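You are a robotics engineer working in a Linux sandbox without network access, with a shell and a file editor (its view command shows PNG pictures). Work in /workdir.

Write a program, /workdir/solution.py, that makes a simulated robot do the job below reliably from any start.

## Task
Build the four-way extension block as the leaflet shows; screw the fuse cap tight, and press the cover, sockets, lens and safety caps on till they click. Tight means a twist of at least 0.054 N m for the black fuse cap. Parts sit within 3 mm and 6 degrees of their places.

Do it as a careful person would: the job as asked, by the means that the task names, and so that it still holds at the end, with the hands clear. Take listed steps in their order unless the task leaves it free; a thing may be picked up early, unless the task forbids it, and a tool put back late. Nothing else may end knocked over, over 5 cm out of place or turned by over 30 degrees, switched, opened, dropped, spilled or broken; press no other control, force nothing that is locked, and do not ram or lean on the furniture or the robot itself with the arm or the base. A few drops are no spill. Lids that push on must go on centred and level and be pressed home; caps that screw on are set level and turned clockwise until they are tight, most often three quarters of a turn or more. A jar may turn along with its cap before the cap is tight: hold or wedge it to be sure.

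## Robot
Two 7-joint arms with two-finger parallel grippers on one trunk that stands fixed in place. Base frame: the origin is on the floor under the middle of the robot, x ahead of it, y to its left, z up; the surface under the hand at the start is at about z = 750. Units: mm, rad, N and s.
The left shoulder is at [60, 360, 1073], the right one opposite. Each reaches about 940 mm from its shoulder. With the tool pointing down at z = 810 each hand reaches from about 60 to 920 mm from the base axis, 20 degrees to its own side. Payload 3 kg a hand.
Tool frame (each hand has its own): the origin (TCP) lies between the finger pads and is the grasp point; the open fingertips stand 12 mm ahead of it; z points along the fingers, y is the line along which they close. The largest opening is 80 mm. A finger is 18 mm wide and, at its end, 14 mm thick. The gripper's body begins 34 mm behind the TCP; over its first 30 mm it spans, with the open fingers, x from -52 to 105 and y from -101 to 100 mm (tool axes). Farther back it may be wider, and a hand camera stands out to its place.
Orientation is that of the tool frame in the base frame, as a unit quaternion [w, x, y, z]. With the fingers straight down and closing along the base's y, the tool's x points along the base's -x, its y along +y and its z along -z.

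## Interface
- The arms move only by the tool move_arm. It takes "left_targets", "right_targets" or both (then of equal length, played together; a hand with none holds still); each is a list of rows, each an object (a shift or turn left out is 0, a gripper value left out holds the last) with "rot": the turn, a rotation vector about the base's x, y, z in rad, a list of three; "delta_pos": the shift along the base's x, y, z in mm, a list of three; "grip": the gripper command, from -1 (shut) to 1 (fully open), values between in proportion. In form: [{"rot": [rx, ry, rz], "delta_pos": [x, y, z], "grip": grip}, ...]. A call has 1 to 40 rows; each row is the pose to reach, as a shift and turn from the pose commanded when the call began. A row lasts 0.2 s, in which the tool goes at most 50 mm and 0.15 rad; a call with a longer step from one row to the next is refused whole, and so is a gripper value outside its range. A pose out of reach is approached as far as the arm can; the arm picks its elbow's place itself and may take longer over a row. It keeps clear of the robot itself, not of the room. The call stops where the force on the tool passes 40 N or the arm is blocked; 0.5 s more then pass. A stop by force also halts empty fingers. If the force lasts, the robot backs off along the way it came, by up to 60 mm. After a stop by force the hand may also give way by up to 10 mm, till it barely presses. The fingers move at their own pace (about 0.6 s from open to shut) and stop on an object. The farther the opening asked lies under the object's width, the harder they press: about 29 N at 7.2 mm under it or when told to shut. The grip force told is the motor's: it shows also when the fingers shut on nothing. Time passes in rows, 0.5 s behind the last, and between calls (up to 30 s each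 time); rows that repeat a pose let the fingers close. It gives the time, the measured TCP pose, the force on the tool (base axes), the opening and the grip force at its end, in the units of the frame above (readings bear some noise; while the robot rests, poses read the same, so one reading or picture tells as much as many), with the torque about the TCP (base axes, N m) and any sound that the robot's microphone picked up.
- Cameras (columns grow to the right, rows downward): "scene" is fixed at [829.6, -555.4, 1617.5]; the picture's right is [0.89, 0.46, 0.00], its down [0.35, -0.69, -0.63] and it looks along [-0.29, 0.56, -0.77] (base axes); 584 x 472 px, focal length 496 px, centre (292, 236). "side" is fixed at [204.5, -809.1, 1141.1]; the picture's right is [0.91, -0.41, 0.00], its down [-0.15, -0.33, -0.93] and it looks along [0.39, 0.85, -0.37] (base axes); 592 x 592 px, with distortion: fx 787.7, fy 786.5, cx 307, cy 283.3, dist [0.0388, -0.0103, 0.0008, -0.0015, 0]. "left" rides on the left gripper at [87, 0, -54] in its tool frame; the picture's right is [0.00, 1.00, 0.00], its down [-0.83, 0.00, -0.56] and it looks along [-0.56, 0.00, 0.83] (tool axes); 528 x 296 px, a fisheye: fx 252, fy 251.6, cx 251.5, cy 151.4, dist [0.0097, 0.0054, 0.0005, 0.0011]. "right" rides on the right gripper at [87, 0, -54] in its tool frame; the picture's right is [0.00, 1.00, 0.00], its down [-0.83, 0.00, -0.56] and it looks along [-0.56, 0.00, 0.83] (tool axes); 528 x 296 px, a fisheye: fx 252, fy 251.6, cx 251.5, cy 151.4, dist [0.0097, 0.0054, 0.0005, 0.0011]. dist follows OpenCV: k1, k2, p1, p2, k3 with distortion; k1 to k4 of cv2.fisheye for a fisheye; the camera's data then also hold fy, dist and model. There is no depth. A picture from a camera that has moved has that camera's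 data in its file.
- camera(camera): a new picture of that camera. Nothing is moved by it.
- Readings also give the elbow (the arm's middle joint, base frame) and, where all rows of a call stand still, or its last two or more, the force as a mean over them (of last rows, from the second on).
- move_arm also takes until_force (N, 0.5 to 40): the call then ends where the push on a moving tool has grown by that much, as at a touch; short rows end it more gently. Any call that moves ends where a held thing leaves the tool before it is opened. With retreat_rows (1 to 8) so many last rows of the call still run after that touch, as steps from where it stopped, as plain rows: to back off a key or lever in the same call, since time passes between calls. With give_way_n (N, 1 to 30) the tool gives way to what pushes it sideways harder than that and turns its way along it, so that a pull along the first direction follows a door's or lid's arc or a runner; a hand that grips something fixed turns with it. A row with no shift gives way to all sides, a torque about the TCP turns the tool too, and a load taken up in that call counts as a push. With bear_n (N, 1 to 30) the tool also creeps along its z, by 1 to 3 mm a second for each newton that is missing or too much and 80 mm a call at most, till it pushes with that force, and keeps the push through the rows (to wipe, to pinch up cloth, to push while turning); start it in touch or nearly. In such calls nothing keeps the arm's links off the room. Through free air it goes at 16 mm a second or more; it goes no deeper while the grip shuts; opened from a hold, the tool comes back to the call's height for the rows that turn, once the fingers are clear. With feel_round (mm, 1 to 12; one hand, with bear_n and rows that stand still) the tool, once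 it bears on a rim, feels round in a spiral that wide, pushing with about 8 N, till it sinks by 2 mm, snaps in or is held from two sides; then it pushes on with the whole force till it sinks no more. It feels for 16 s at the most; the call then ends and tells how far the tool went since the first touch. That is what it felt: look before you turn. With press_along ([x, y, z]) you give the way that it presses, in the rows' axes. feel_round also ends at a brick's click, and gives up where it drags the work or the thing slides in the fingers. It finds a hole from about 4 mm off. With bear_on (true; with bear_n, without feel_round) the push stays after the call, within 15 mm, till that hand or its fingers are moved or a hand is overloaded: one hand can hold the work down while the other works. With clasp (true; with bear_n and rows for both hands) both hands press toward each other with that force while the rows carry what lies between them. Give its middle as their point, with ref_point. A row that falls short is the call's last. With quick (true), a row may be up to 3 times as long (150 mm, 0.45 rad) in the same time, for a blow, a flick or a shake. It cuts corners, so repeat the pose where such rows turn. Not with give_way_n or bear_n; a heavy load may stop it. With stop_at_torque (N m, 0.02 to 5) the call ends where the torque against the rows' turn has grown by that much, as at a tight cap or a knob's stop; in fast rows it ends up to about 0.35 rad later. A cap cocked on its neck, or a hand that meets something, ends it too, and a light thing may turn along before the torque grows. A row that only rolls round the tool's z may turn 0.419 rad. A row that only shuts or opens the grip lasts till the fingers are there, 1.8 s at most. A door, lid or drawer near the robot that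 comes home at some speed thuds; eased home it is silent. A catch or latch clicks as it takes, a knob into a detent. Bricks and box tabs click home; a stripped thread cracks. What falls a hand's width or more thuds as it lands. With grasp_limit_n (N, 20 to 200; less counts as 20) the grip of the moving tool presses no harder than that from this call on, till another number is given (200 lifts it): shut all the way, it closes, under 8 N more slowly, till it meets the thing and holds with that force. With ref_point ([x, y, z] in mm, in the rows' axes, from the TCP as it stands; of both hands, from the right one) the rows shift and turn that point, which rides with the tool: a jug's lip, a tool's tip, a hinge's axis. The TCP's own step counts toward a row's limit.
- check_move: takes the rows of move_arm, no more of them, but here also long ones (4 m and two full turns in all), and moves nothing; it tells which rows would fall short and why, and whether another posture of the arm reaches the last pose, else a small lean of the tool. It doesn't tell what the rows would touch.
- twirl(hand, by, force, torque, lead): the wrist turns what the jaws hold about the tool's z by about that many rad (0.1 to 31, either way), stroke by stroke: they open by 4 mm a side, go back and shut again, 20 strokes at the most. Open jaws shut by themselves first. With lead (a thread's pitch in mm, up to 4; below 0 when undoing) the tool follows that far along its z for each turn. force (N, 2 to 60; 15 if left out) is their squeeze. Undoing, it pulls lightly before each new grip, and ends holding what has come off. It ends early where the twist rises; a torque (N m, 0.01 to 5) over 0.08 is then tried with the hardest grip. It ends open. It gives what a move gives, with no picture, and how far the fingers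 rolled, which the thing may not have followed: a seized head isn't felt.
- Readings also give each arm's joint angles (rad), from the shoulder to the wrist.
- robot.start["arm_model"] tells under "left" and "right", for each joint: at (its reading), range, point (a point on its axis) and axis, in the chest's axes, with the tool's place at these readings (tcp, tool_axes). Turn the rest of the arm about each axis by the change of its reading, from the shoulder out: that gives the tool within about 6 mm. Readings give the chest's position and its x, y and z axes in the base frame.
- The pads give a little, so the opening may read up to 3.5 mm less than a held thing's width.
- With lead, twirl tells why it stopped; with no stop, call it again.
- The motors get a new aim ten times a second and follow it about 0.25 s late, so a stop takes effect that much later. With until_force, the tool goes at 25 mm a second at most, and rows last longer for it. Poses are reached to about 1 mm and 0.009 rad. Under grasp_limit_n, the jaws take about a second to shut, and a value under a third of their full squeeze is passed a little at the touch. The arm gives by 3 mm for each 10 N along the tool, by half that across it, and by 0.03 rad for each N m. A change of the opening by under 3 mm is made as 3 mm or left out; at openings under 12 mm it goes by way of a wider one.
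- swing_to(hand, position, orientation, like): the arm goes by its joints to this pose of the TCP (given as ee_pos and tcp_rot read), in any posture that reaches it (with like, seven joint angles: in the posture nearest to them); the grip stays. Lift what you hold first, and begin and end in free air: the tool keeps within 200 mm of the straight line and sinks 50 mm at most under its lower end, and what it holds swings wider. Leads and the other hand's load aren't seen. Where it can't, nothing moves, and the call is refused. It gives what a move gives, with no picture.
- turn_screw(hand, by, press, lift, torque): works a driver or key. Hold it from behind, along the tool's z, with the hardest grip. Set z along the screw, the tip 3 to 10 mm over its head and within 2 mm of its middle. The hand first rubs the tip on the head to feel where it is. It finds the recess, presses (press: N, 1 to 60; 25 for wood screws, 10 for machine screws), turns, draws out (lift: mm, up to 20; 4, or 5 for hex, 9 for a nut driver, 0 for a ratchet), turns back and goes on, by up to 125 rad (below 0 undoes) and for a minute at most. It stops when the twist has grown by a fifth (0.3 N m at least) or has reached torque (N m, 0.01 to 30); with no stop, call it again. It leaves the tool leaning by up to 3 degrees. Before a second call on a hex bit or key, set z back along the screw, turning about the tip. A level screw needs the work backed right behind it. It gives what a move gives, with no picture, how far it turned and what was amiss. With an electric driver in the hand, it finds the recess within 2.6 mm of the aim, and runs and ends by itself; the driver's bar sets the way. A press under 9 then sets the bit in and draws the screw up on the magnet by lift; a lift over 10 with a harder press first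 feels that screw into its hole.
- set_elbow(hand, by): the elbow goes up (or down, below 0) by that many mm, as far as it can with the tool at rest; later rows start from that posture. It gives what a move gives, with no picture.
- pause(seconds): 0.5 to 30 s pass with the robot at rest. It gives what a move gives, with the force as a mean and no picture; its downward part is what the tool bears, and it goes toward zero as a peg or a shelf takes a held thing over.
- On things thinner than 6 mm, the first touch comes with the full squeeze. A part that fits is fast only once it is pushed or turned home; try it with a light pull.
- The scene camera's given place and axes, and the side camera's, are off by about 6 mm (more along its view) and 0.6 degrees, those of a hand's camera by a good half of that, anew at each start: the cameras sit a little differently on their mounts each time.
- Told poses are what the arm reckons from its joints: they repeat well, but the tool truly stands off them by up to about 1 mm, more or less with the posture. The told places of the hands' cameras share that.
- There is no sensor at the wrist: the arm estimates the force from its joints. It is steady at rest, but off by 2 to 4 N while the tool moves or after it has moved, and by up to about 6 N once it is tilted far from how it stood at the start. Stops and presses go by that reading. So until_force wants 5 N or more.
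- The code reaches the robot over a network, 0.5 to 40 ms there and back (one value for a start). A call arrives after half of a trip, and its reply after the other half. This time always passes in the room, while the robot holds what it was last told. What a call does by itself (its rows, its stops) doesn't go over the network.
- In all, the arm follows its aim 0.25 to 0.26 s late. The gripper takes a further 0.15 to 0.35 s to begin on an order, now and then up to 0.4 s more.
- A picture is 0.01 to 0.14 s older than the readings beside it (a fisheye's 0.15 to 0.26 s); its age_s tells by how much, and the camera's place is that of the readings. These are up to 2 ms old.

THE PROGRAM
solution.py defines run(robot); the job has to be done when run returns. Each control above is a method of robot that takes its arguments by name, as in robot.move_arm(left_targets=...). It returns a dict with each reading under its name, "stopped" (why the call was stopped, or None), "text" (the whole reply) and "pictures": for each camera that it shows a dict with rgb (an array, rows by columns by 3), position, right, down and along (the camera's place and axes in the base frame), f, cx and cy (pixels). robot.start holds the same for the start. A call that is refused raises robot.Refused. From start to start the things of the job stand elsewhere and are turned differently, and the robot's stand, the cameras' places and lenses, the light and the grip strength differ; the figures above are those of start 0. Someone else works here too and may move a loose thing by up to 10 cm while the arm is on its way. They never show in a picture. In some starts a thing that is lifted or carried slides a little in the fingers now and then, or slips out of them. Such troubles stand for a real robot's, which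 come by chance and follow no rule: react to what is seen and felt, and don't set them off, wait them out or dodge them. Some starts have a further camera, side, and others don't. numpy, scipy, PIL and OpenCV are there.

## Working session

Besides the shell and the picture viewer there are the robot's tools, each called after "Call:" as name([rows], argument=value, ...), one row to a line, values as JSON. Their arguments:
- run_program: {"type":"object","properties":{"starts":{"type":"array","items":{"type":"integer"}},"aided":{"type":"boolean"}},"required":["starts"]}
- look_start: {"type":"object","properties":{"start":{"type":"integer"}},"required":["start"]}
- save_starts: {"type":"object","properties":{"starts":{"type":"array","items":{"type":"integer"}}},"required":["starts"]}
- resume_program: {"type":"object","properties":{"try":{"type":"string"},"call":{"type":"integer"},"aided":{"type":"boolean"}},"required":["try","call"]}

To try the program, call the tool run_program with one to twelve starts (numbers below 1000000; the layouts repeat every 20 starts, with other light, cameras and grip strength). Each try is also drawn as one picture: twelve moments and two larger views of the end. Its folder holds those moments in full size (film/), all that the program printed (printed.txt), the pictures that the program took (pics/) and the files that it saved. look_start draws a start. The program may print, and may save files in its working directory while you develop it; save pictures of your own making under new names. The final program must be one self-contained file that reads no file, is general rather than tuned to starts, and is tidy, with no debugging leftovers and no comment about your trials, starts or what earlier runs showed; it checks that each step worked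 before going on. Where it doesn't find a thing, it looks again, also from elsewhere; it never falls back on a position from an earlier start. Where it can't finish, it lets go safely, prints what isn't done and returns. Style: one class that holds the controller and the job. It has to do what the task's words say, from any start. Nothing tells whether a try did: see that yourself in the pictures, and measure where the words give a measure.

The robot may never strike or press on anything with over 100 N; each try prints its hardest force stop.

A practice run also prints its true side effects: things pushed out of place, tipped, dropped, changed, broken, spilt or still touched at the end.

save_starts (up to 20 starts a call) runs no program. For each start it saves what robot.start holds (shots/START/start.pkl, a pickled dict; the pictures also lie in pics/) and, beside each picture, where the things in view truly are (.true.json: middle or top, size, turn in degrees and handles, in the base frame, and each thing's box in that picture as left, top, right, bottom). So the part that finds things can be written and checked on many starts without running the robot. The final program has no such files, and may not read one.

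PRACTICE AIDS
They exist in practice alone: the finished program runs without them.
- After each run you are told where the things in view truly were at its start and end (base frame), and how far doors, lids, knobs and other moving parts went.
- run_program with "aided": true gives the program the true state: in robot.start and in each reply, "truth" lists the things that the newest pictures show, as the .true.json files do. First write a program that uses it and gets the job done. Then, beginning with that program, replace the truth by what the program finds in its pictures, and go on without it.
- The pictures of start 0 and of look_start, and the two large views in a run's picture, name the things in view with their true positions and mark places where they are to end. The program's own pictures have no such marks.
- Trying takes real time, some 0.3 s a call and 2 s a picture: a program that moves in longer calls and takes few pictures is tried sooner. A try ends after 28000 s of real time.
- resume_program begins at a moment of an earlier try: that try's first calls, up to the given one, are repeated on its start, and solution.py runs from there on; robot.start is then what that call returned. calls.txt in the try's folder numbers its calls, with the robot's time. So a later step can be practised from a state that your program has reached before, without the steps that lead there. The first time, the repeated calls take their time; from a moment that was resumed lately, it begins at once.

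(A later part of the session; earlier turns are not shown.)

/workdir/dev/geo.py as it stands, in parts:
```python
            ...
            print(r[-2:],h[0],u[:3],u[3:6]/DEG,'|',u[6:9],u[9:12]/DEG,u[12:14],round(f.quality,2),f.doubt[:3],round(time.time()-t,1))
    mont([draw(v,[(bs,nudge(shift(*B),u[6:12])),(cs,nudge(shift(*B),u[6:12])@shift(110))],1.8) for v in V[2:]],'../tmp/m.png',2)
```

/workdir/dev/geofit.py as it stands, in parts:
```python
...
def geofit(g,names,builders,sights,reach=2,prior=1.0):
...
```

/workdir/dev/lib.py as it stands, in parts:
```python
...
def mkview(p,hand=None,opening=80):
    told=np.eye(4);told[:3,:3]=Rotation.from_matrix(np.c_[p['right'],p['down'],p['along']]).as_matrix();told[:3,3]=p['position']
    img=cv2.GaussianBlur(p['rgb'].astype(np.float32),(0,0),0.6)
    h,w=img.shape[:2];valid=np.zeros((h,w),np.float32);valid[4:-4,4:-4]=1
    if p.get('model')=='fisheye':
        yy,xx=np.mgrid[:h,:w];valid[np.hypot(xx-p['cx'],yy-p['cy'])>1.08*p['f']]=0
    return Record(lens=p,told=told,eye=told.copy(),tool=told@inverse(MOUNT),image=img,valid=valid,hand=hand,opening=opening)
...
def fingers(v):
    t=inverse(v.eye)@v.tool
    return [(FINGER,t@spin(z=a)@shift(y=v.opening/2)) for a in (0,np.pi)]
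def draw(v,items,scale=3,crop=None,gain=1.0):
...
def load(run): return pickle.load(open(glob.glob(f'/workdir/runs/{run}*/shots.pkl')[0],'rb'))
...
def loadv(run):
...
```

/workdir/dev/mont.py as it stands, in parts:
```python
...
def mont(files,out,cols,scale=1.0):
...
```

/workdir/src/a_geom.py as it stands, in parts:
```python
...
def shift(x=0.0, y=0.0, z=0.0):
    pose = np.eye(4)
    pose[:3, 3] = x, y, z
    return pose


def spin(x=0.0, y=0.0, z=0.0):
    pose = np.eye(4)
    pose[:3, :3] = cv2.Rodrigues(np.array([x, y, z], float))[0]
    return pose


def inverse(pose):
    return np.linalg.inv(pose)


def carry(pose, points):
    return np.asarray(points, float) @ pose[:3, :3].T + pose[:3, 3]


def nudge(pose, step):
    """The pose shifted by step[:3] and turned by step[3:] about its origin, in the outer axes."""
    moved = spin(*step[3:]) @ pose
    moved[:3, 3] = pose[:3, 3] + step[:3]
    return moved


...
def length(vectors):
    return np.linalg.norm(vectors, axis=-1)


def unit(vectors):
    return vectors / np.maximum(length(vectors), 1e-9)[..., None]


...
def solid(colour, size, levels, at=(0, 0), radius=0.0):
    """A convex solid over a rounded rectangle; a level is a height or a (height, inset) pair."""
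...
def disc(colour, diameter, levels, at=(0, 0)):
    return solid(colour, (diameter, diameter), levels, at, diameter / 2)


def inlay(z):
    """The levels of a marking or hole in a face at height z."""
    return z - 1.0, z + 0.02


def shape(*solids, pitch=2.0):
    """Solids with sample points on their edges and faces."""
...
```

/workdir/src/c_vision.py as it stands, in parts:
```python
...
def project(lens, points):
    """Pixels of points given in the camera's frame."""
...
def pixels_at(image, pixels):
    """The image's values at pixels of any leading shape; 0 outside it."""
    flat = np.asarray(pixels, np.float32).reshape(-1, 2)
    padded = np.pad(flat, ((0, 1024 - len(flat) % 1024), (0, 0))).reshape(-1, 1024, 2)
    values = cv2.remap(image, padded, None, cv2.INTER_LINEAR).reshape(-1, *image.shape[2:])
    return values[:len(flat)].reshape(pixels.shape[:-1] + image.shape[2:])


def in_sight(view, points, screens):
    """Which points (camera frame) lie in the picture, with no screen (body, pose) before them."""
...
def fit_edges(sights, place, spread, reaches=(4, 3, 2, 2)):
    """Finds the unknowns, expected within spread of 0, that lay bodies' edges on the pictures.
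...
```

View /workdir/tmp/m.png

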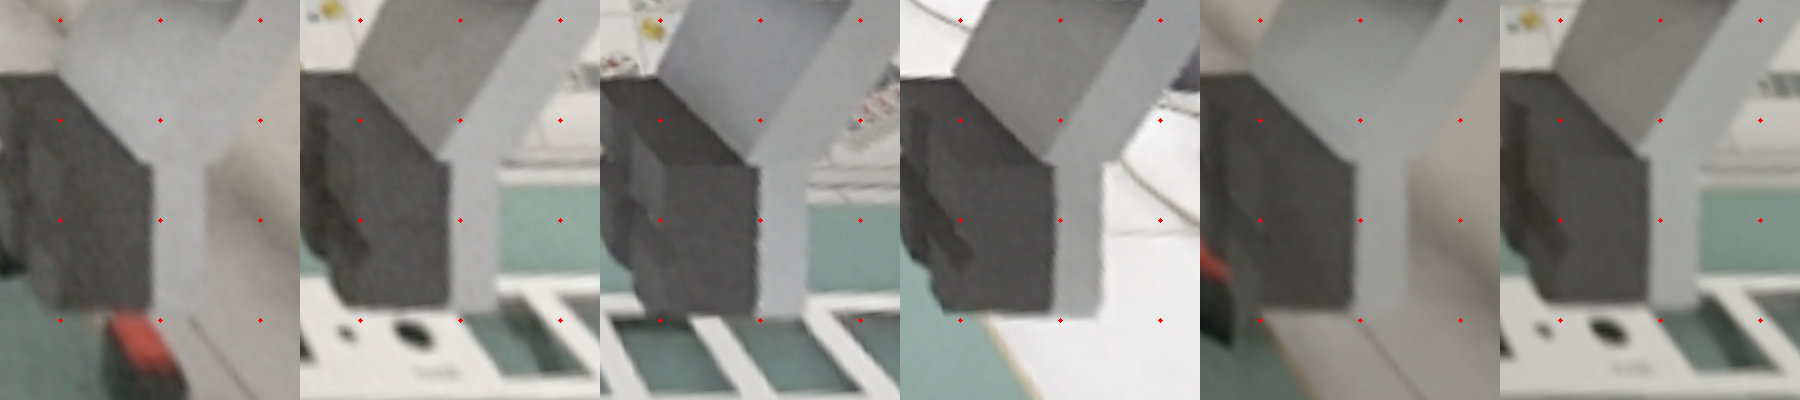

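```bash
cd /workdir/dev; cat > parts0.py <<'E'
from geofit import *
def tips(g):
    g=Record(**g);b=shape(*[solid('black',(g.w,g.t),(g.z0,g.z1),(g.x,s*(40+g.t/2))) for s in(1,-1)],pitch=1);b.weights*=np.abs(b.points[:,1])>42;return b
def inlet(g):
    g=Record(**g);return shape(solid('black',(g.x,g.y),(0,g.h)),*[disc('brass',g.d,(21,g.sh),(k*g.sx,g.sy)) for k in(-1,0,1)])
def switch(g):
    g=Record(**g);return shape(solid('black',(g.x,g.y),(0,g.h)),solid('red',(g.rx,g.ry),(28,g.rh),radius=1))
def rail(c,y):
    def f(g):
        g=Record(**g);return shape(solid(c,(g.x,g.y),(0,g.h),(0,y)),solid('brass',(g.w,g.L),(0,g.t)),*[solid('brass',(g.cx,g.cy),(2,g.ch),(0,k)) for k in(-75,-25,25,75)])
    return f
def fuse(g):
    g=Record(**g);return shape(disc('sand',g.d,(13,g.z)),disc('steel',g.D,(g.z,g.h)),disc('wood',g.cd,(0,g.ch)))
def fcap(g):
    g=Record(**g);return shape(disc('black',g.d,(0,14,(g.h,g.i))))
def lens(g):
    g=Record(**g);return shape(disc('orange',g.d,(6,g.z,(g.z2,g.i2),(g.h,g.i))),disc('wood',g.cd,(-6,g.ch)))
def sock(g):
    g=Record(**g);return shape(solid('grey',(g.x,g.y),(g.z,g.h),radius=g.r),*[disc('hole',g.d,inlay(g.h),(s*g.p,0)) for s in(1,-1)])
def cap(g):
    g=Record(**g);return shape(disc('yellow',g.d,(g.z0,g.z1)),solid('yellow',(g.x,g.y),(12,g.h),radius=1))
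P={'inlet':(inlet,dict(x=28,y=20,h=22,d=4,sh=23,sx=8.5,sy=-5.5)),'switch':(switch,dict(x=26,y=20,h=30,rx=21,ry=15,rh=34)),
'brown':(rail('brown',50),dict(x=10,y=16,h=20,w=6,L=190,t=3,cx=4.5,cy=8,ch=11)),'cartridge':(fuse,dict(d=5.6,z=26,D=6.3,h=32,cd=17,ch=13)),'fuse cap':(fcap,dict(d=21,h=17,i=.6)),
'lens':(lens,dict(d=13,z=14,z2=16.5,i2=1,h=18,i=3,cd=18,ch=6)),'socket':(sock,dict(x=48,y=42,z=6,h=14,r=4,d=6,p=9.5)),'safety':(cap,dict(d=33,z0=10,z1=13,x=24,y=11,h=23))}
P['green']=(rail('green',0),P['brown'][1]);P['blue']=(rail('blue',-50),P['brown'][1])
M=pickle.load(open('mounts.pkl','rb'));RUNS=[f'006_start{n}' for n in (20,23,24,25,28,31)]
D={r:loadv(r) for r in RUNS+['004']}
D['004']=(D['004'][0],D['006_start20'][1])
for r,(A,_) in D.items():
    for v in A.values(): v.eye=v.tool@M[r,v.hand]
def tpose(t): return shift(*t['centre'][:2],t['foot_top_z'][0])@spin(z=(t['yaw']+90)*DEG)
if __name__=='__main__':
    g=dict(w=17,t=9.5,z0=-5.5,z1=9.3,x=0)
    for it in range(4):
        g,b=geofit(g,['w','t','z0','z1'],[tips],[(v,0,inverse(v.eye)@v.tool,[]) for r in RUNS for t,v in D[r][0].items() if 'cal' in t],4)
    print('tips',g,b)
    cols={}
    for key,(b,g) in P.items():
        for it in range(3):
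            body=b(g);si=[];err=[];q=[]
            for r,(A,tr) in D.items():
                for t in tr['T']:
                    if key not in t['name'] or t['tilt']: continue
                    T=tpose(t)
                    for v in A.values():
                        c=carry(inverse(v.eye),T[:3,3])
                        if length(c)>200 or c[2]/length(c)<.93: continue
                        f=fit_edges([(v,body,fingers(v))],lambda u:[inverse(v.eye)@nudge(T,u)],[2,2,.01,1e-4,1e-4,.03])
                        si.append((v,0,inverse(v.eye)@nudge(T,f.unknowns),fingers(v)));err.append(f.unknowns[[0,1,5]]/[1,1,DEG]);q.append(f.quality)
                        if it==2:
                            pts=carry(si[-1][2],body.faces[:,:3]);ok=in_sight(v,pts,[(body,si[-1][2])]+fingers(v))
                            px=pixels_at(v.image,project(v.lens,pts))
                            for ci in np.unique(body.faces[ok,6]):
                                for nm,m in (('top',body.faces[:,5]>.7),('side',body.faces[:,5]<=.7)):
                                    mm=ok&m&(body.faces[:,6]==ci)
                                    if mm.any(): cols.setdefault((COLOUR_NAMES[int(ci)],nm),[]).append((r,v.tag,np.median(px[mm],0)))
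            g,bias=geofit(g,list(g),[b],si,2,3.0)
        print(key,g,round(bias,2),len(si),np.mean(err,0),np.std(err,0),np.percentile(q,[0,50]))
    def mat(v):
        p=v.image.reshape(-1,3);m=(p[:,1]>1.04*p[:,0])&(p[:,1]>1.04*p[:,2])&(p[:,1]>30);return np.median(p[m],0)
    for r in RUNS:
        for h in HANDS:
            m=np.array([mat(v) for v in D[r][0].values() if v.hand==h]);print(r,h,m.mean(0),m.std(0),np.percentile(D[r][0][h+'_cal1'].image.reshape(-1,3),90,axis=0))
    for k,l in cols.items():
        a=np.array([c/mat(D[r][0][t])*[75,105,92] for r,t,c in l]);s=length(a)/np.median(length(a));print(k,np.median(a,0).round(),np.percentile(s,[0,100]),(unit(a).std(0)*100).round(1))
E
python3 parts0.py
```

```text
tips {'w': 19.56, 't': 9.11, 'z0': -5.51, 'z1': 9.21, 'x': 0} 0.8549665945538146
inlet {'x': 27.87, 'y': 19.99, 'h': 22.93, 'd': 3.3, 'sh': 23.43, 'sx': 8.01, 'sy': -4.97} -0.03 10 [ 0.75 -0.24  0.22] [0.8  1.23 0.32] [0.16 0.72]
switch {'x': 25.95, 'y': 19.77, 'h': 30.0, 'rx': 21.08, 'ry': 15.32, 'rh': 34.03} -0.04 17 [ 0.45  0.2  -0.44] [0.82 0.46 1.76] [0.26 0.47]
brown {'x': 9.56, 'y': 15.53, 'h': 19.16, 'w': 5.79, 'L': 190.1, 't': 2.92, 'cx': 3.98, 'cy': 8.27, 'ch': 11.47} 0.13 9 [0.24 0.2  0.07] [0.49 0.35 0.19] [0.53 0.65]
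cartridge {'d': 5.67, 'z': 25.52, 'D': 5.94, 'h': 31.04, 'cd': 17.14, 'ch': 12.97} 0.1 11 [ 0.89 -0.39 -0.01] [1.05 1.06 0.05] [0.7  0.78]
fuse cap {'d': 20.72, 'h': 16.65, 'i': 1.06} 0.14 14 [0.99 0.04 0.  ] [1.24 1.59 0.03] [0.28 0.69]
lens {'d': 12.94, 'z': 13.6, 'z2': 16.03, 'i2': 1.34, 'h': 17.55, 'i': 3.29, 'cd': 18.14, 'ch': 5.09} 0.23 14 [ 0.65 -0.17 -0.  ] [0.91 1.16 0.04] [0.36 0.79]
socket {'x': 47.86, 'y': 41.94, 'z': 6.41, 'h': 13.71, 'r': 4.18, 'd': 5.83, 'p': 9.51} 0.05 25 [ 0.51 -0.31  0.07] [0.67 0.95 0.27] [0.18 0.79]
safety {'d': 32.82, 'z0': 10.41, 'z1': 12.56, 'x': 23.32, 'y': 11.11, 'h': 22.66} 0.24 17 [-0.27 -0.38  0.08] [1.38 0.94 0.58] [0.24 0.68]
green {'x': 9.73, 'y': 15.73, 'h': 19.09, 'w': 6.0, 'L': 190.88, 't': 2.88, 'cx': 4.17, 'cy': 8.21, 'ch': 11.58} 0.11 16 [ 0.24 -0.   -0.07] [0.8  0.56 0.19] [0.59 0.68]
blue {'x': 9.74, 'y': 15.35, 'h': 19.23, 'w': 6.04, 'L': 190.49, 't': 2.93, 'cx': 4.18, 'cy': 8.15, 'ch': 11.6} 0.08 15 [ 0.64 -0.19 -0.07] [0.67 0.79 0.25] [0.3  0.66]
006_start20 left [63.7  78.74 67.63] [5.25 6.32 5.81] [165.43 159.08 145.52]
006_start20 right [54.38 69.29 59.93] [3.12 3.7  3.33] [126.8  123.32 112.58]
006_start23 left [62.83 76.59 66.2 ] [3.71 4.46 3.93] [155.77 147.5  135.98]
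006_start23 right [69.75 83.57 70.45] [5.68 6.69 5.86] [151.57 140.62 125.18]
006_start24 left [73.69 92.03 83.02] [5.56 6.66 6.35] [187.02 181.89 173.1 ]
006_start24 right [77.08 98.28 91.62] [3.35 4.64 4.37] [168.64 165.31 159.35]
006_start25 left [69.82 81.24 66.27] [4.88 5.5  4.78] [184.07 168.46 147.22]
006_start25 right [64.99 80.7  69.1 ] [3.49 4.2  3.69] [160.12 153.11 136.69]
006_start28 left [75.54 95.03 83.63] [5.39 6.47 5.92] [194.28 190.84 178.11]
006_start28 right [ 84.5  100.91  87.46] [5.59 6.83 6.01] [180.27 167.72 152.66]
006_start31 left [61.42 77.58 68.6 ] [5.38 6.5  6.13] [169.19 166.09 155.85]
006_start31 right [68.47 86.45 77.76] [3.11 3.82 3.37] [146.5  142.42 132.93]
('black', 'top') [34. 35. 30.] [0.65 2.54] [7.3 4.4 5.8]
('black', 'side') [26. 31. 27.] [0.45 2.58] [2.9 1.3 2.7]
('brass', 'top') [113.  96.  38.] [0.35 1.53] [3.  1.3 5.1]
('red', 'top') [160.  40.  23.] [0.68 1.19] [1.8 3.8 4.1]
('red', 'side') [71. 28. 20.] [0.71 2.02] [ 9.7 10.4 12.1]
('brass', 'side') [68. 68. 26.] [0.86 1.79] [3.2 2.1 5.8]
('brown', 'top') [84. 56. 33.] [0.9  1.17] [1.3 0.8 1.9]
('brown', 'side') [60. 43. 23.] [0.77 1.34] [4.5 2.6 5.2]
('wood', 'top') [74. 58. 38.] [0.57 1.77] [4.7 3.2 5.9]
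('wood', 'side') [52. 47. 31.] [0.58 1.76] [4.1 1.7 5. ]
('steel', 'top') [109. 122. 109.] [0.81 1.97] [1.1 0.5 1.4]
('steel', 'side') [70. 86. 73.] [0.9  1.26] [4.4 1.9 2.7]
('sand', 'side') [95. 98. 79.] [0.87 1.27] [2.9 1.2 2.3]
('orange', 'top') [150. 113.  43.] [0.73 1.2 ] [4.8 3.1 8.8]
('orange', 'side') [106.  71.  22.] [0.71 1.17] [1.7 2.  3. ]
('grey', 'top') [72. 82. 78.] [0.7  2.14] [0.9 0.3 1.1]
('grey', 'side') [54. 65. 60.] [0.71 1.91] [1.9 1.5 0.7]
('hole', 'top') [24. 28. 26.] [0.22 4.23] [1.6 1.1 2.1]
('yellow', 'top') [115. 104.  27.] [0.78 2.02] [1.2 0.9 4.2]
('yellow', 'side') [104.  94.  27.] [0.72 2.05] [1.4 0.8 3.1]
('green', 'top') [ 45. 138.  58.] [0.77 1.17] [2.2 1.1 1.6]
('green', 'side') [26. 88. 37.] [0.86 1.3 ] [5.7 3.8 4. ]
('blue', 'top') [ 53. 104. 191.] [0.77 1.1 ] [2.2 0.7 1. ]
('blue', 'side') [ 27.  59. 101.] [0.9  1.18] [5.1 3.  3.6]
```

```bash
cd /workdir/dev; cat > t1.py <<'E'
from parts0 import *
import geofit as GF
src=open('geofit.py').read().split("if __name__")[0].replace("+[sg]","+[0*sg]");exec(src)
g=dict(w=17,t=9.5,z0=-5.5,z1=9.3,x=0)
for it in range(4):
    g,b=geofit(g,['w','t','z0','z1'],[tips],[(v,0,inverse(v.eye)@v.tool,[]) for r in RUNS for t,v in D[r][0].items() if 'cal' in t],4)
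print('tips',g,b)
def ortho(v,B,z,xr,yr,s):
    X,Y=np.meshgrid(np.arange(xr[1],xr[0],-1/s),np.arange(yr[1],yr[0],-1/s),indexing='ij')
    im=pixels_at(v.image,project(v.lens,carry(inverse(v.eye),np.stack([X,Y,0*X+z],-1)+B)))[...,::-1].astype(np.uint8).copy()
    for x in range(-200,301,50):
        for y in range(-700,701,50):
            q=(int((yr[1]-y)*s),int((xr[1]-x)*s));cv2.circle(im,q,2,(0,0,255),-1)
            if x%100==0 and y%100==0: cv2.putText(im,f'{x},{y}',q,0,.35,(0,255,255))
    return im
A,tr=D['006_start24']
ims=[ortho(A['left_ov0'],tr['B'],0,(-160,260),(250,670),1.4),ortho(A['right_ov0'],tr['B'],0,(-160,260),(-570,-150),1.4)]
HB=shape(solid('white',(44,202),(-100,-34),radius=8),solid('black',(24,42),(-97,-55),(-40,0)),pitch=4);CB=shape(solid('black',(26,26),(-26,0)),pitch=3)
for s,cam in ((4,'side'),(3,'side'),(2,'scene'),(12,'scene')):
    d=pickle.load(open(f'../shots/{s}/start.pkl','rb'));v=mkview(d['pictures'][cam]);T=mkview(d['pictures']['right']).tool
    ims.append(draw(v,[(HB,T),(CB,T@MOUNT),(tips(g),T)],2.3,(255,255))[::-1,::-1].copy())
mont(ims,'../tmp/m.png',3)
E
python3 t1.py
```

```text
tips {'w': 18.95, 't': 8.86, 'z0': -5.21, 'z1': 8.87, 'x': 0} 0.0
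```

View /workdir/tmp/m.png

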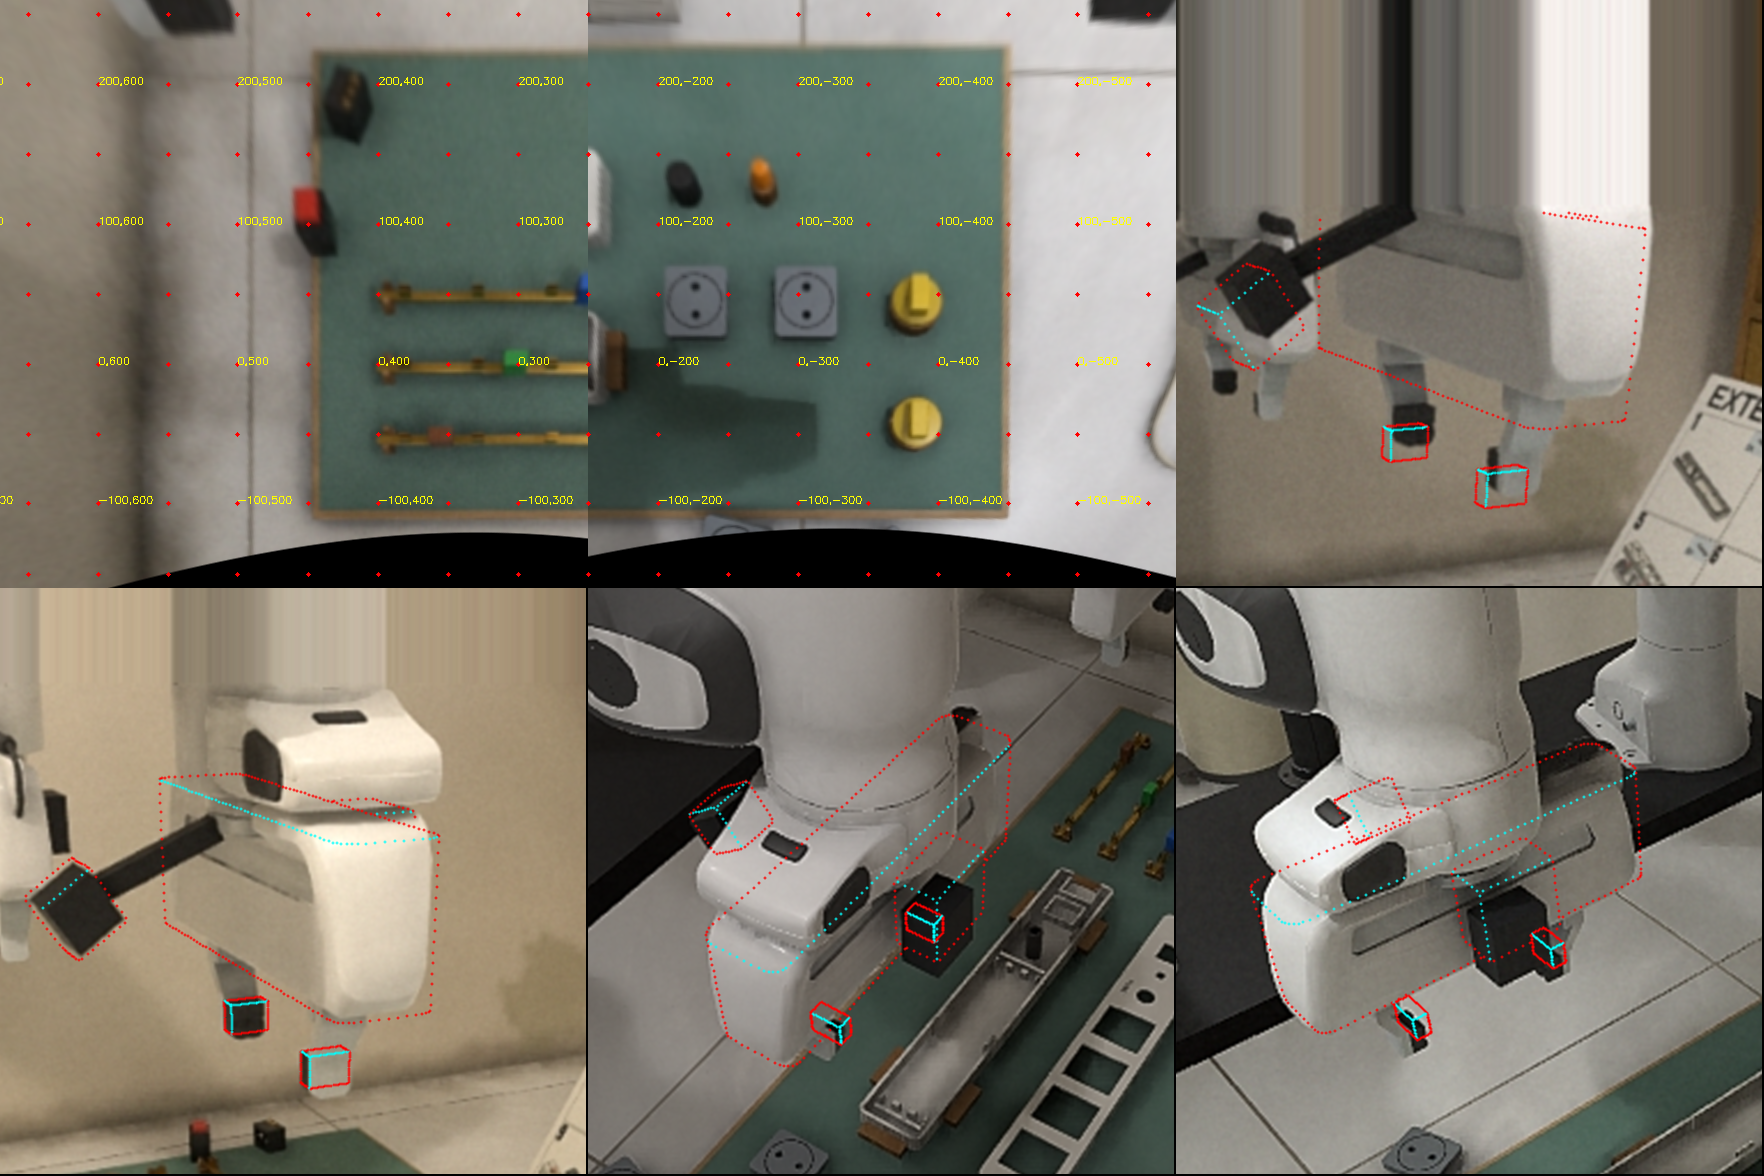

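```bash
cd /workdir && ls -la . src dev runs && cat src/a_geom.py src/b_kit.py src/c_vision.py
```

```text
.:
total 40
drwxr-xr-x  9 agent agent 4096 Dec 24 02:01 .
drwxr-xr-x 22 root  root  4096 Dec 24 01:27 ..
drwxr-xr-x  2 agent agent 4096 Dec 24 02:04 dev
drwxr-xr-x  2 agent agent 4096 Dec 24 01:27 pics
drwxr-xr-x 12 agent agent 4096 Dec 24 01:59 runs
drwxr-xr-x 22 agent agent 4096 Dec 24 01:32 shots
-rw-r--r--  1 agent agent 3544 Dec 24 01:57 solution.py
drwxr-xr-x  2 agent agent 4096 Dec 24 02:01 src
drwxr-xr-x  3 agent agent 4096 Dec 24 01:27 start0
drwxr-xr-x  2 agent agent 4096 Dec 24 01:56 tmp

dev:
total 76
drwxr-xr-x 2 agent agent 4096 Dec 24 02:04 .
drwxr-xr-x 9 agent agent 4096 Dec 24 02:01 ..
-rw-r--r-- 1 agent agent 2368 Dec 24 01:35 cam.py
-rw-r--r-- 1 agent agent 1796 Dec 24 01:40 e1.py
-rw-r--r-- 1 agent agent 1739 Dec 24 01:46 e2.py
-rw-r--r-- 1 agent agent 1158 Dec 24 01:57 e3.py
-rw-r--r-- 1 agent agent 2386 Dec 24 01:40 exp_head.py
-rw-r--r-- 1 agent agent 1231 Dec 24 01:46 exp_mech.py
-rw-r--r-- 1 agent agent  630 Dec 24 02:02 g.pkl
-rw-r--r-- 1 agent agent 2738 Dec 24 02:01 geo.py
-rw-r--r-- 1 agent agent 2136 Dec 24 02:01 geofit.py
-rw-r--r-- 1 agent agent 2347 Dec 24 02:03 lib.py
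-rw-r--r-- 1 agent agent  616 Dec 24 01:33 mont.py
-rw-r--r-- 1 agent agent 2703 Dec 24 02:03 mounts.pkl
-rw-r--r-- 1 agent agent 4419 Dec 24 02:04 parts0.py
-rw-r--r-- 1 agent agent 1306 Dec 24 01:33 summ.py
-rw-r--r-- 1 agent agent 1433 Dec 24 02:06 t1.py

runs:
total 48
drwxr-xr-x 12 agent agent 4096 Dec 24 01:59 .
drwxr-xr-x  9 agent agent 4096 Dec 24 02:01 ..
drwxr-xr-x  4 agent agent 4096 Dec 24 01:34 002_start0
drwxr-xr-x  4 agent agent 4096 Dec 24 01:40 003_start0
drwxr-xr-x  4 agent agent 4096 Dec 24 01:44 004_start0
drwxr-xr-x  4 agent agent 4096 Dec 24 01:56 005_start2
drwxr-xr-x  4 agent agent 4096 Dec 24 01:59 006_start20
drwxr-xr-x  4 agent agent 4096 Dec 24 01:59 006_start23
drwxr-xr-x  4 agent agent 4096 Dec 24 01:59 006_start24
drwxr-xr-x  4 agent agent 4096 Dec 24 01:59 006_start25
drwxr-xr-x  4 agent agent 4096 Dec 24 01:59 006_start28
drwxr-xr-x  4 agent agent 4096 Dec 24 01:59 006_start31

src:
total 28
drwxr-xr-x 2 agent agent 4096 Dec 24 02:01 .
drwxr-xr-x 9 agent agent 4096 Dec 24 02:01 ..
-rw-r--r-- 1 agent agent 5838 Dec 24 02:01 a_geom.py
-rw-r--r-- 1 agent agent  586 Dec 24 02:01 b_kit.py
-rw-r--r-- 1 agent agent 6565 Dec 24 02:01 c_vision.py
"""Builds the four-way extension block in the order of its leaflet.

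Every part is a small set of convex solids.  The hand cameras find a part by its colour and
measure its pose by fitting the solids' edges to the picture: on the table, in the fingers and
once more in its place.  Poses are 4 x 4 matrices; units are mm, rad, N and s.
"""
import itertools
from types import SimpleNamespace as Record

import cv2
import numpy as np
from scipy.spatial import ConvexHull
from scipy.spatial.transform import Rotation

DEG = np.pi / 180
HANDS = ("left", "right")


# ---------------------------------------------------------------------------------- poses

def shift(x=0.0, y=0.0, z=0.0):
    pose = np.eye(4)
    pose[:3, 3] = x, y, z
    return pose


def spin(x=0.0, y=0.0, z=0.0):
    pose = np.eye(4)
    pose[:3, :3] = cv2.Rodrigues(np.array([x, y, z], float))[0]
    return pose


def inverse(pose):
    return np.linalg.inv(pose)


def carry(pose, points):
    return np.asarray(points, float) @ pose[:3, :3].T + pose[:3, 3]


def nudge(pose, step):
    """The pose shifted by step[:3] and turned by step[3:] about its origin, in the outer axes."""
    moved = spin(*step[3:]) @ pose
    moved[:3, 3] = pose[:3, 3] + step[:3]
    return moved


def step_between(start, end):
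    """The step for which nudge(start, step) is end."""
    turn = Rotation.from_matrix(end[:3, :3] @ start[:3, :3].T).as_rotvec()
    return np.r_[end[:3, 3] - start[:3, 3], turn]


def length(vectors):
    return np.linalg.norm(vectors, axis=-1)


def unit(vectors):
    return vectors / np.maximum(length(vectors), 1e-9)[..., None]


def dot(first, second):
    return (first * second).sum(-1)


# --------------------------------------------------------------------------------- shapes

def solid(colour, size, levels, at=(0, 0), radius=0.0):
    """A convex solid over a rounded rectangle; a level is a height or a (height, inset) pair."""
    count = 1 if radius == 0 else 7 if radius > 4.5 else 4
    corners = []
    for level in levels:
        z, inset = level if isinstance(level, tuple) else (level, 0.0)
        bend = max(radius - inset, 0.0)
        for quarter, signs in enumerate(((1, 1), (-1, 1), (-1, -1), (1, -1))):
            middle = np.add(at, np.multiply(signs, np.divide(size, 2) - inset - bend))
            for angle in (quarter + np.linspace(0, 1, count)) * np.pi / 2:
                corners.append([*(middle + bend * np.array([np.cos(angle), np.sin(angle)])), z])
    return Record(colour=colour, hull=ConvexHull(np.array(corners)))


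def disc(colour, diameter, levels, at=(0, 0)):
    return solid(colour, (diameter, diameter), levels, at, diameter / 2)


def inlay(z):
    """The levels of a marking or hole in a face at height z."""
    return z - 1.0, z + 0.02


def shape(*solids, pitch=2.0):
    """Solids with sample points on their edges and faces."""
    edges, faces, planes = [], [], []
    for item in solids:
        hull, colour = item.hull, COLOUR_NAMES.index(item.colour)
        triangles, normals = hull.points[hull.simplices], hull.equations[:, :3]
        planes.append(np.unique(hull.equations.round(5) + 0.0, axis=0))
        for a, k in itertools.product(range(len(triangles)), range(3)):
            b = hull.neighbors[a, k]
            if b < a or normals[a] @ normals[b] > 0.9999:
                continue
            start, end = np.delete(triangles[a], k, axis=0)
            along, span = unit(end - start), length(end - start)
            inward = [np.cross(along, np.cross(triangles[f].mean(0) - start, along)) for f in (a, b)]
            count = max(1, round(span / pitch))
            edges += [np.r_[start + (end - start) * (i + 0.5) / count, along, normals[a], normals[b],
                            unit(inward[0]), unit(inward[1]), span / count / pitch, colour]
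                      for i in range(count)]
        sides = triangles[:, 1:] - triangles[:, :1]
        area = np.cumsum(length(np.cross(sides[:, 0], sides[:, 1])) / 2)
        index = np.arange(max(4, int(area[-1] / (2 * pitch) ** 2))) + 0.5
        which = np.searchsorted(area, index / len(index) * area[-1])
        mix = index[:, None] * [0.7549, 0.5698] % 1
        mix = np.where(mix.sum(1, keepdims=True) > 1, 1 - mix, mix)
        points = triangles[which, 0] + (mix[:, :, None] * sides[which]).sum(1)
        faces.append(np.c_[points, normals[which], np.full(len(index), colour)])
    edges, faces = np.array(edges), np.vstack(faces)
    body = Record(points=edges[:, :3], tangents=edges[:, 3:6], normals=edges[:, 6:12].reshape(-1, 2, 3),
                  inward=edges[:, 12:18].reshape(-1, 2, 3), weights=edges[:, 18],
                  colours=edges[:, 19].astype(int), planes=np.vstack(planes),
                  starts=np.cumsum([0] + [len(p) for p in planes[:-1]]),
                  corners=np.vstack([s.hull.points[s.hull.vertices] for s in solids]))
    body.faces = faces[gap_to(body, faces[:, :3] + 0.01 * faces[:, 3:6]) > 0]
    return body


def gap_to(body, points):
    """How far points (in the body's frame) lie outside the body, at least; below 0 inside it."""
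    heights = points @ body.planes[:, :3].T + body.planes[:, 3]
    return np.maximum.reduceat(heights, body.starts, axis=1).min(1)


def hidden(body, pose, points):
    """Which points the body hides from an eye at the origin."""
    back = inverse(pose)
    near = carry(back, points - 0.35 * unit(points))
    height = near @ body.planes[:, :3].T + body.planes[:, 3] + 0.03
    rate = (back[:3, 3] - near) @ body.planes[:, :3].T
    rate[np.abs(rate) < 1e-9] = 1e-9
    crossing = -height / rate
    enter = np.maximum.reduceat(np.where(rate < 0, crossing, 0), body.starts, axis=1)
    leave = np.minimum.reduceat(np.where(rate > 0, crossing, 1), body.starts, axis=1)
    return (np.maximum(enter, 0) < np.minimum(leave, 1)).any(1)


# ------------------------------------------------------------------------------------ kit

COLOURS = {"white": (200, 200, 200), "grey": (105, 110, 118), "black": (35, 35, 36), "hole": (15, 15, 15),
           "red": (160, 30, 25), "orange": (210, 110, 25), "yellow": (200, 170, 40), "wood": (150, 100, 60),
           "brass": (140, 105, 30), "brown": (90, 52, 35), "green": (40, 120, 50), "blue": (40, 80, 170),
           "steel": (120, 120, 115), "sand": (150, 135, 105), "mat": (75, 105, 92), "window": (40, 55, 48)}
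COLOUR_NAMES = list(COLOURS)
DARK = ("black", "hole", "window")
# --------------------------------------------------------------------------------- vision

def project(lens, points):
    """Pixels of points given in the camera's frame."""
    k = lens.get("dist", np.zeros(5))
    across, depth = points[..., :2], points[..., 2:]
    if lens.get("model") == "fisheye":
        radius = np.maximum(length(across), 1e-9)[..., None]
        angle = np.arctan2(radius, depth)
        square = angle ** 2
        flat = across / radius * angle * (1 + square * (k[0] + square * (k[1] + square * (k[2] + square * k[3]))))
    else:
        x, y = np.moveaxis(np.clip(across / np.maximum(depth, 1e-3), -1.5, 1.5), -1, 0)
        square = x * x + y * y
        gain = 1 + square * (k[0] + square * (k[1] + square * k[4]))
        flat = np.stack([x * gain + 2 * k[2] * x * y + k[3] * (square + 2 * x * x),
                         y * gain + 2 * k[3] * x * y + k[2] * (square + 2 * y * y)], -1)
    return flat * (lens["f"], lens.get("fy", lens["f"])) + (lens["cx"], lens["cy"])


def pixels_at(image, pixels):
    """The image's values at pixels of any leading shape; 0 outside it."""
    flat = np.asarray(pixels, np.float32).reshape(-1, 2)
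    padded = np.pad(flat, ((0, 1024 - len(flat) % 1024), (0, 0))).reshape(-1, 1024, 2)
    values = cv2.remap(image, padded, None, cv2.INTER_LINEAR).reshape(-1, *image.shape[2:])
    return values[:len(flat)].reshape(pixels.shape[:-1] + image.shape[2:])


def in_sight(view, points, screens):
    """Which points (camera frame) lie in the picture, with no screen (body, pose) before them."""
    pixels = project(view.lens, points)
    seen = (points[:, 2] > 0) & (pixels_at(view.valid, pixels) > 0.99)
    for body, pose in screens:
        if seen.any():
            seen[seen] = ~hidden(body, pose, points[seen])
    return seen


def visible_edges(view, body, pose, screens=()):
    """The edge samples that the view shows of a body at a pose in the camera's frame."""
    points = carry(pose, body.points)
    normals = body.normals @ pose[:3, :3].T
    facing = -dot(normals, unit(points)[:, None])
    outline = (facing[:, 0] > 0) != (facing[:, 1] > 0)
    crease = (facing > 0.12).all(1) & (dot(normals[:, 0], normals[:, 1]) < 0.6)
    index = np.flatnonzero(outline | crease)
    index = index[in_sight(view, points[index], [(body, pose), *screens])]
    points, outline = points[index], outline[index]
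    face = np.where(outline, facing[index].argmax(1), (normals[index] @ view.eye[2, :3]).argmax(1))
    pixels = project(view.lens, points)
    along = project(view.lens, points + 0.1 * body.tangents[index] @ pose[:3, :3].T) - pixels
    inward = np.where(outline[:, None], -unit(body.normals[index].sum(1)), 0) * 0.2 + body.inward[index, face]
    inward = project(view.lens, points + 0.1 * inward @ pose[:3, :3].T) - pixels
    across = unit(along[:, ::-1] * (1, -1))
    across *= np.where(dot(across, inward) > 0, -1, 1)[:, None]
    weights = body.weights[index] * np.minimum(length(along) / 0.15, 1) * np.where(outline, 1, 0.5)
    return Record(index=index, points=body.points[index], pixels=pixels, across=across, weights=weights,
                  outline=outline, colours=body.colours[index])


def edge_strength(edges, outward, level):
    """How well colour steps (outward, on a mean level) suit their edges: white is the brighter
    side of its edges, and black the darker side of its outline."""
    sign = np.where(edges.colours == COLOUR_NAMES.index("white"), -1.0, 0.0)
    sign[np.isin(edges.colours, [COLOUR_NAMES.index(name) for name in DARK]) & edges.outline] = 1.0
    size = length(outward) / (level + 25)
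    return np.where(sign[:, None] * outward.sum(-1) >= 0, size, 0)


def match_edges(view, edges, reach):
    """For each edge sample, the offset across it of the best step in the picture, and its strength."""
    offsets = np.arange(-reach - 1.5, reach + 1.6, 0.5)
    sideways = edges.across[:, ::-1] * (1, -1)
    spots = edges.pixels[:, None] + offsets[:, None] * edges.across[:, None]
    profile = np.mean([pixels_at(view.image, spots + s * sideways[:, None]) for s in (-1.2, 0, 1.2)], 0)
    outward = profile[:, 4:] - profile[:, :-4] + profile[:, 3:-1] - profile[:, 1:-3]
    strength = edge_strength(edges, outward, profile.mean((1, 2))[:, None])
    before, middle, after = strength[:, :-2], strength[:, 1:-1], strength[:, 2:]
    peaks = np.where((middle >= before) & (middle > after), middle, 0)
    best = (np.sqrt(peaks) * np.exp(-0.7 * (offsets[3:-3] / reach) ** 2)).argmax(1)
    pick = np.arange(len(best)), best
    bend = np.minimum(before[pick] - 2 * middle[pick] + after[pick], -1e-6)
    fine = np.clip(0.25 * (before[pick] - after[pick]) / bend, -0.25, 0.25)
    return offsets[3:-3][best] + fine, peaks[pick]


def fit_edges(sights, place, spread, reaches=(4, 3, 2, 2)):
    """Finds the unknowns, expected within spread of 0, that lay bodies' edges on the pictures.

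    sights lists (view, body, screens); place(unknowns) gives each body's pose in its camera."""
    spread = np.asarray(spread, float)
    scaled = np.zeros(len(spread))
    for reach in reaches:
        poses = place(scaled * spread)
        trials = [place((scaled + 1e-3 * axis) * spread) for axis in np.eye(len(spread))]
        slopes, misses, weights, trusts = [], [], [], []
        for n, (view, body, screens) in enumerate(sights):
            edges = visible_edges(view, body, poses[n], screens)
            offsets, strength = match_edges(view, edges, reach)
            moved = project(view.lens, np.array([carry(trial[n], edges.points) for trial in trials]))
            slopes.append(dot(moved - edges.pixels, edges.across).T / 1e-3)
            misses.append(offsets)
            weights.append(edges.weights)
            trusts.append(np.clip((strength - 0.08) / 0.25, 0, 1))
        slopes, misses, weights, trusts = map(np.concatenate, (slopes, misses, weights, trusts))
        change = np.zeros(len(spread))
        for width in np.geomspace(reach / 2, 0.5, 5):
            rest = misses - slopes @ change
            weighted = slopes.T * (weights * trusts / (1 + (rest / width) ** 2) ** 2 / 0.6 ** 2)
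            normal = weighted @ slopes + np.eye(len(spread))
            change = np.linalg.solve(normal, weighted @ misses - scaled)
        scaled += change
    close = np.exp(-0.5 * ((misses - slopes @ change) / 0.8) ** 2)
    return Record(unknowns=scaled * spread, doubt=np.sqrt(np.diag(np.linalg.inv(normal))) * spread,
                  support=weights.sum(), quality=(weights * trusts * close).sum() / max(weights.sum(), 1.0))
```

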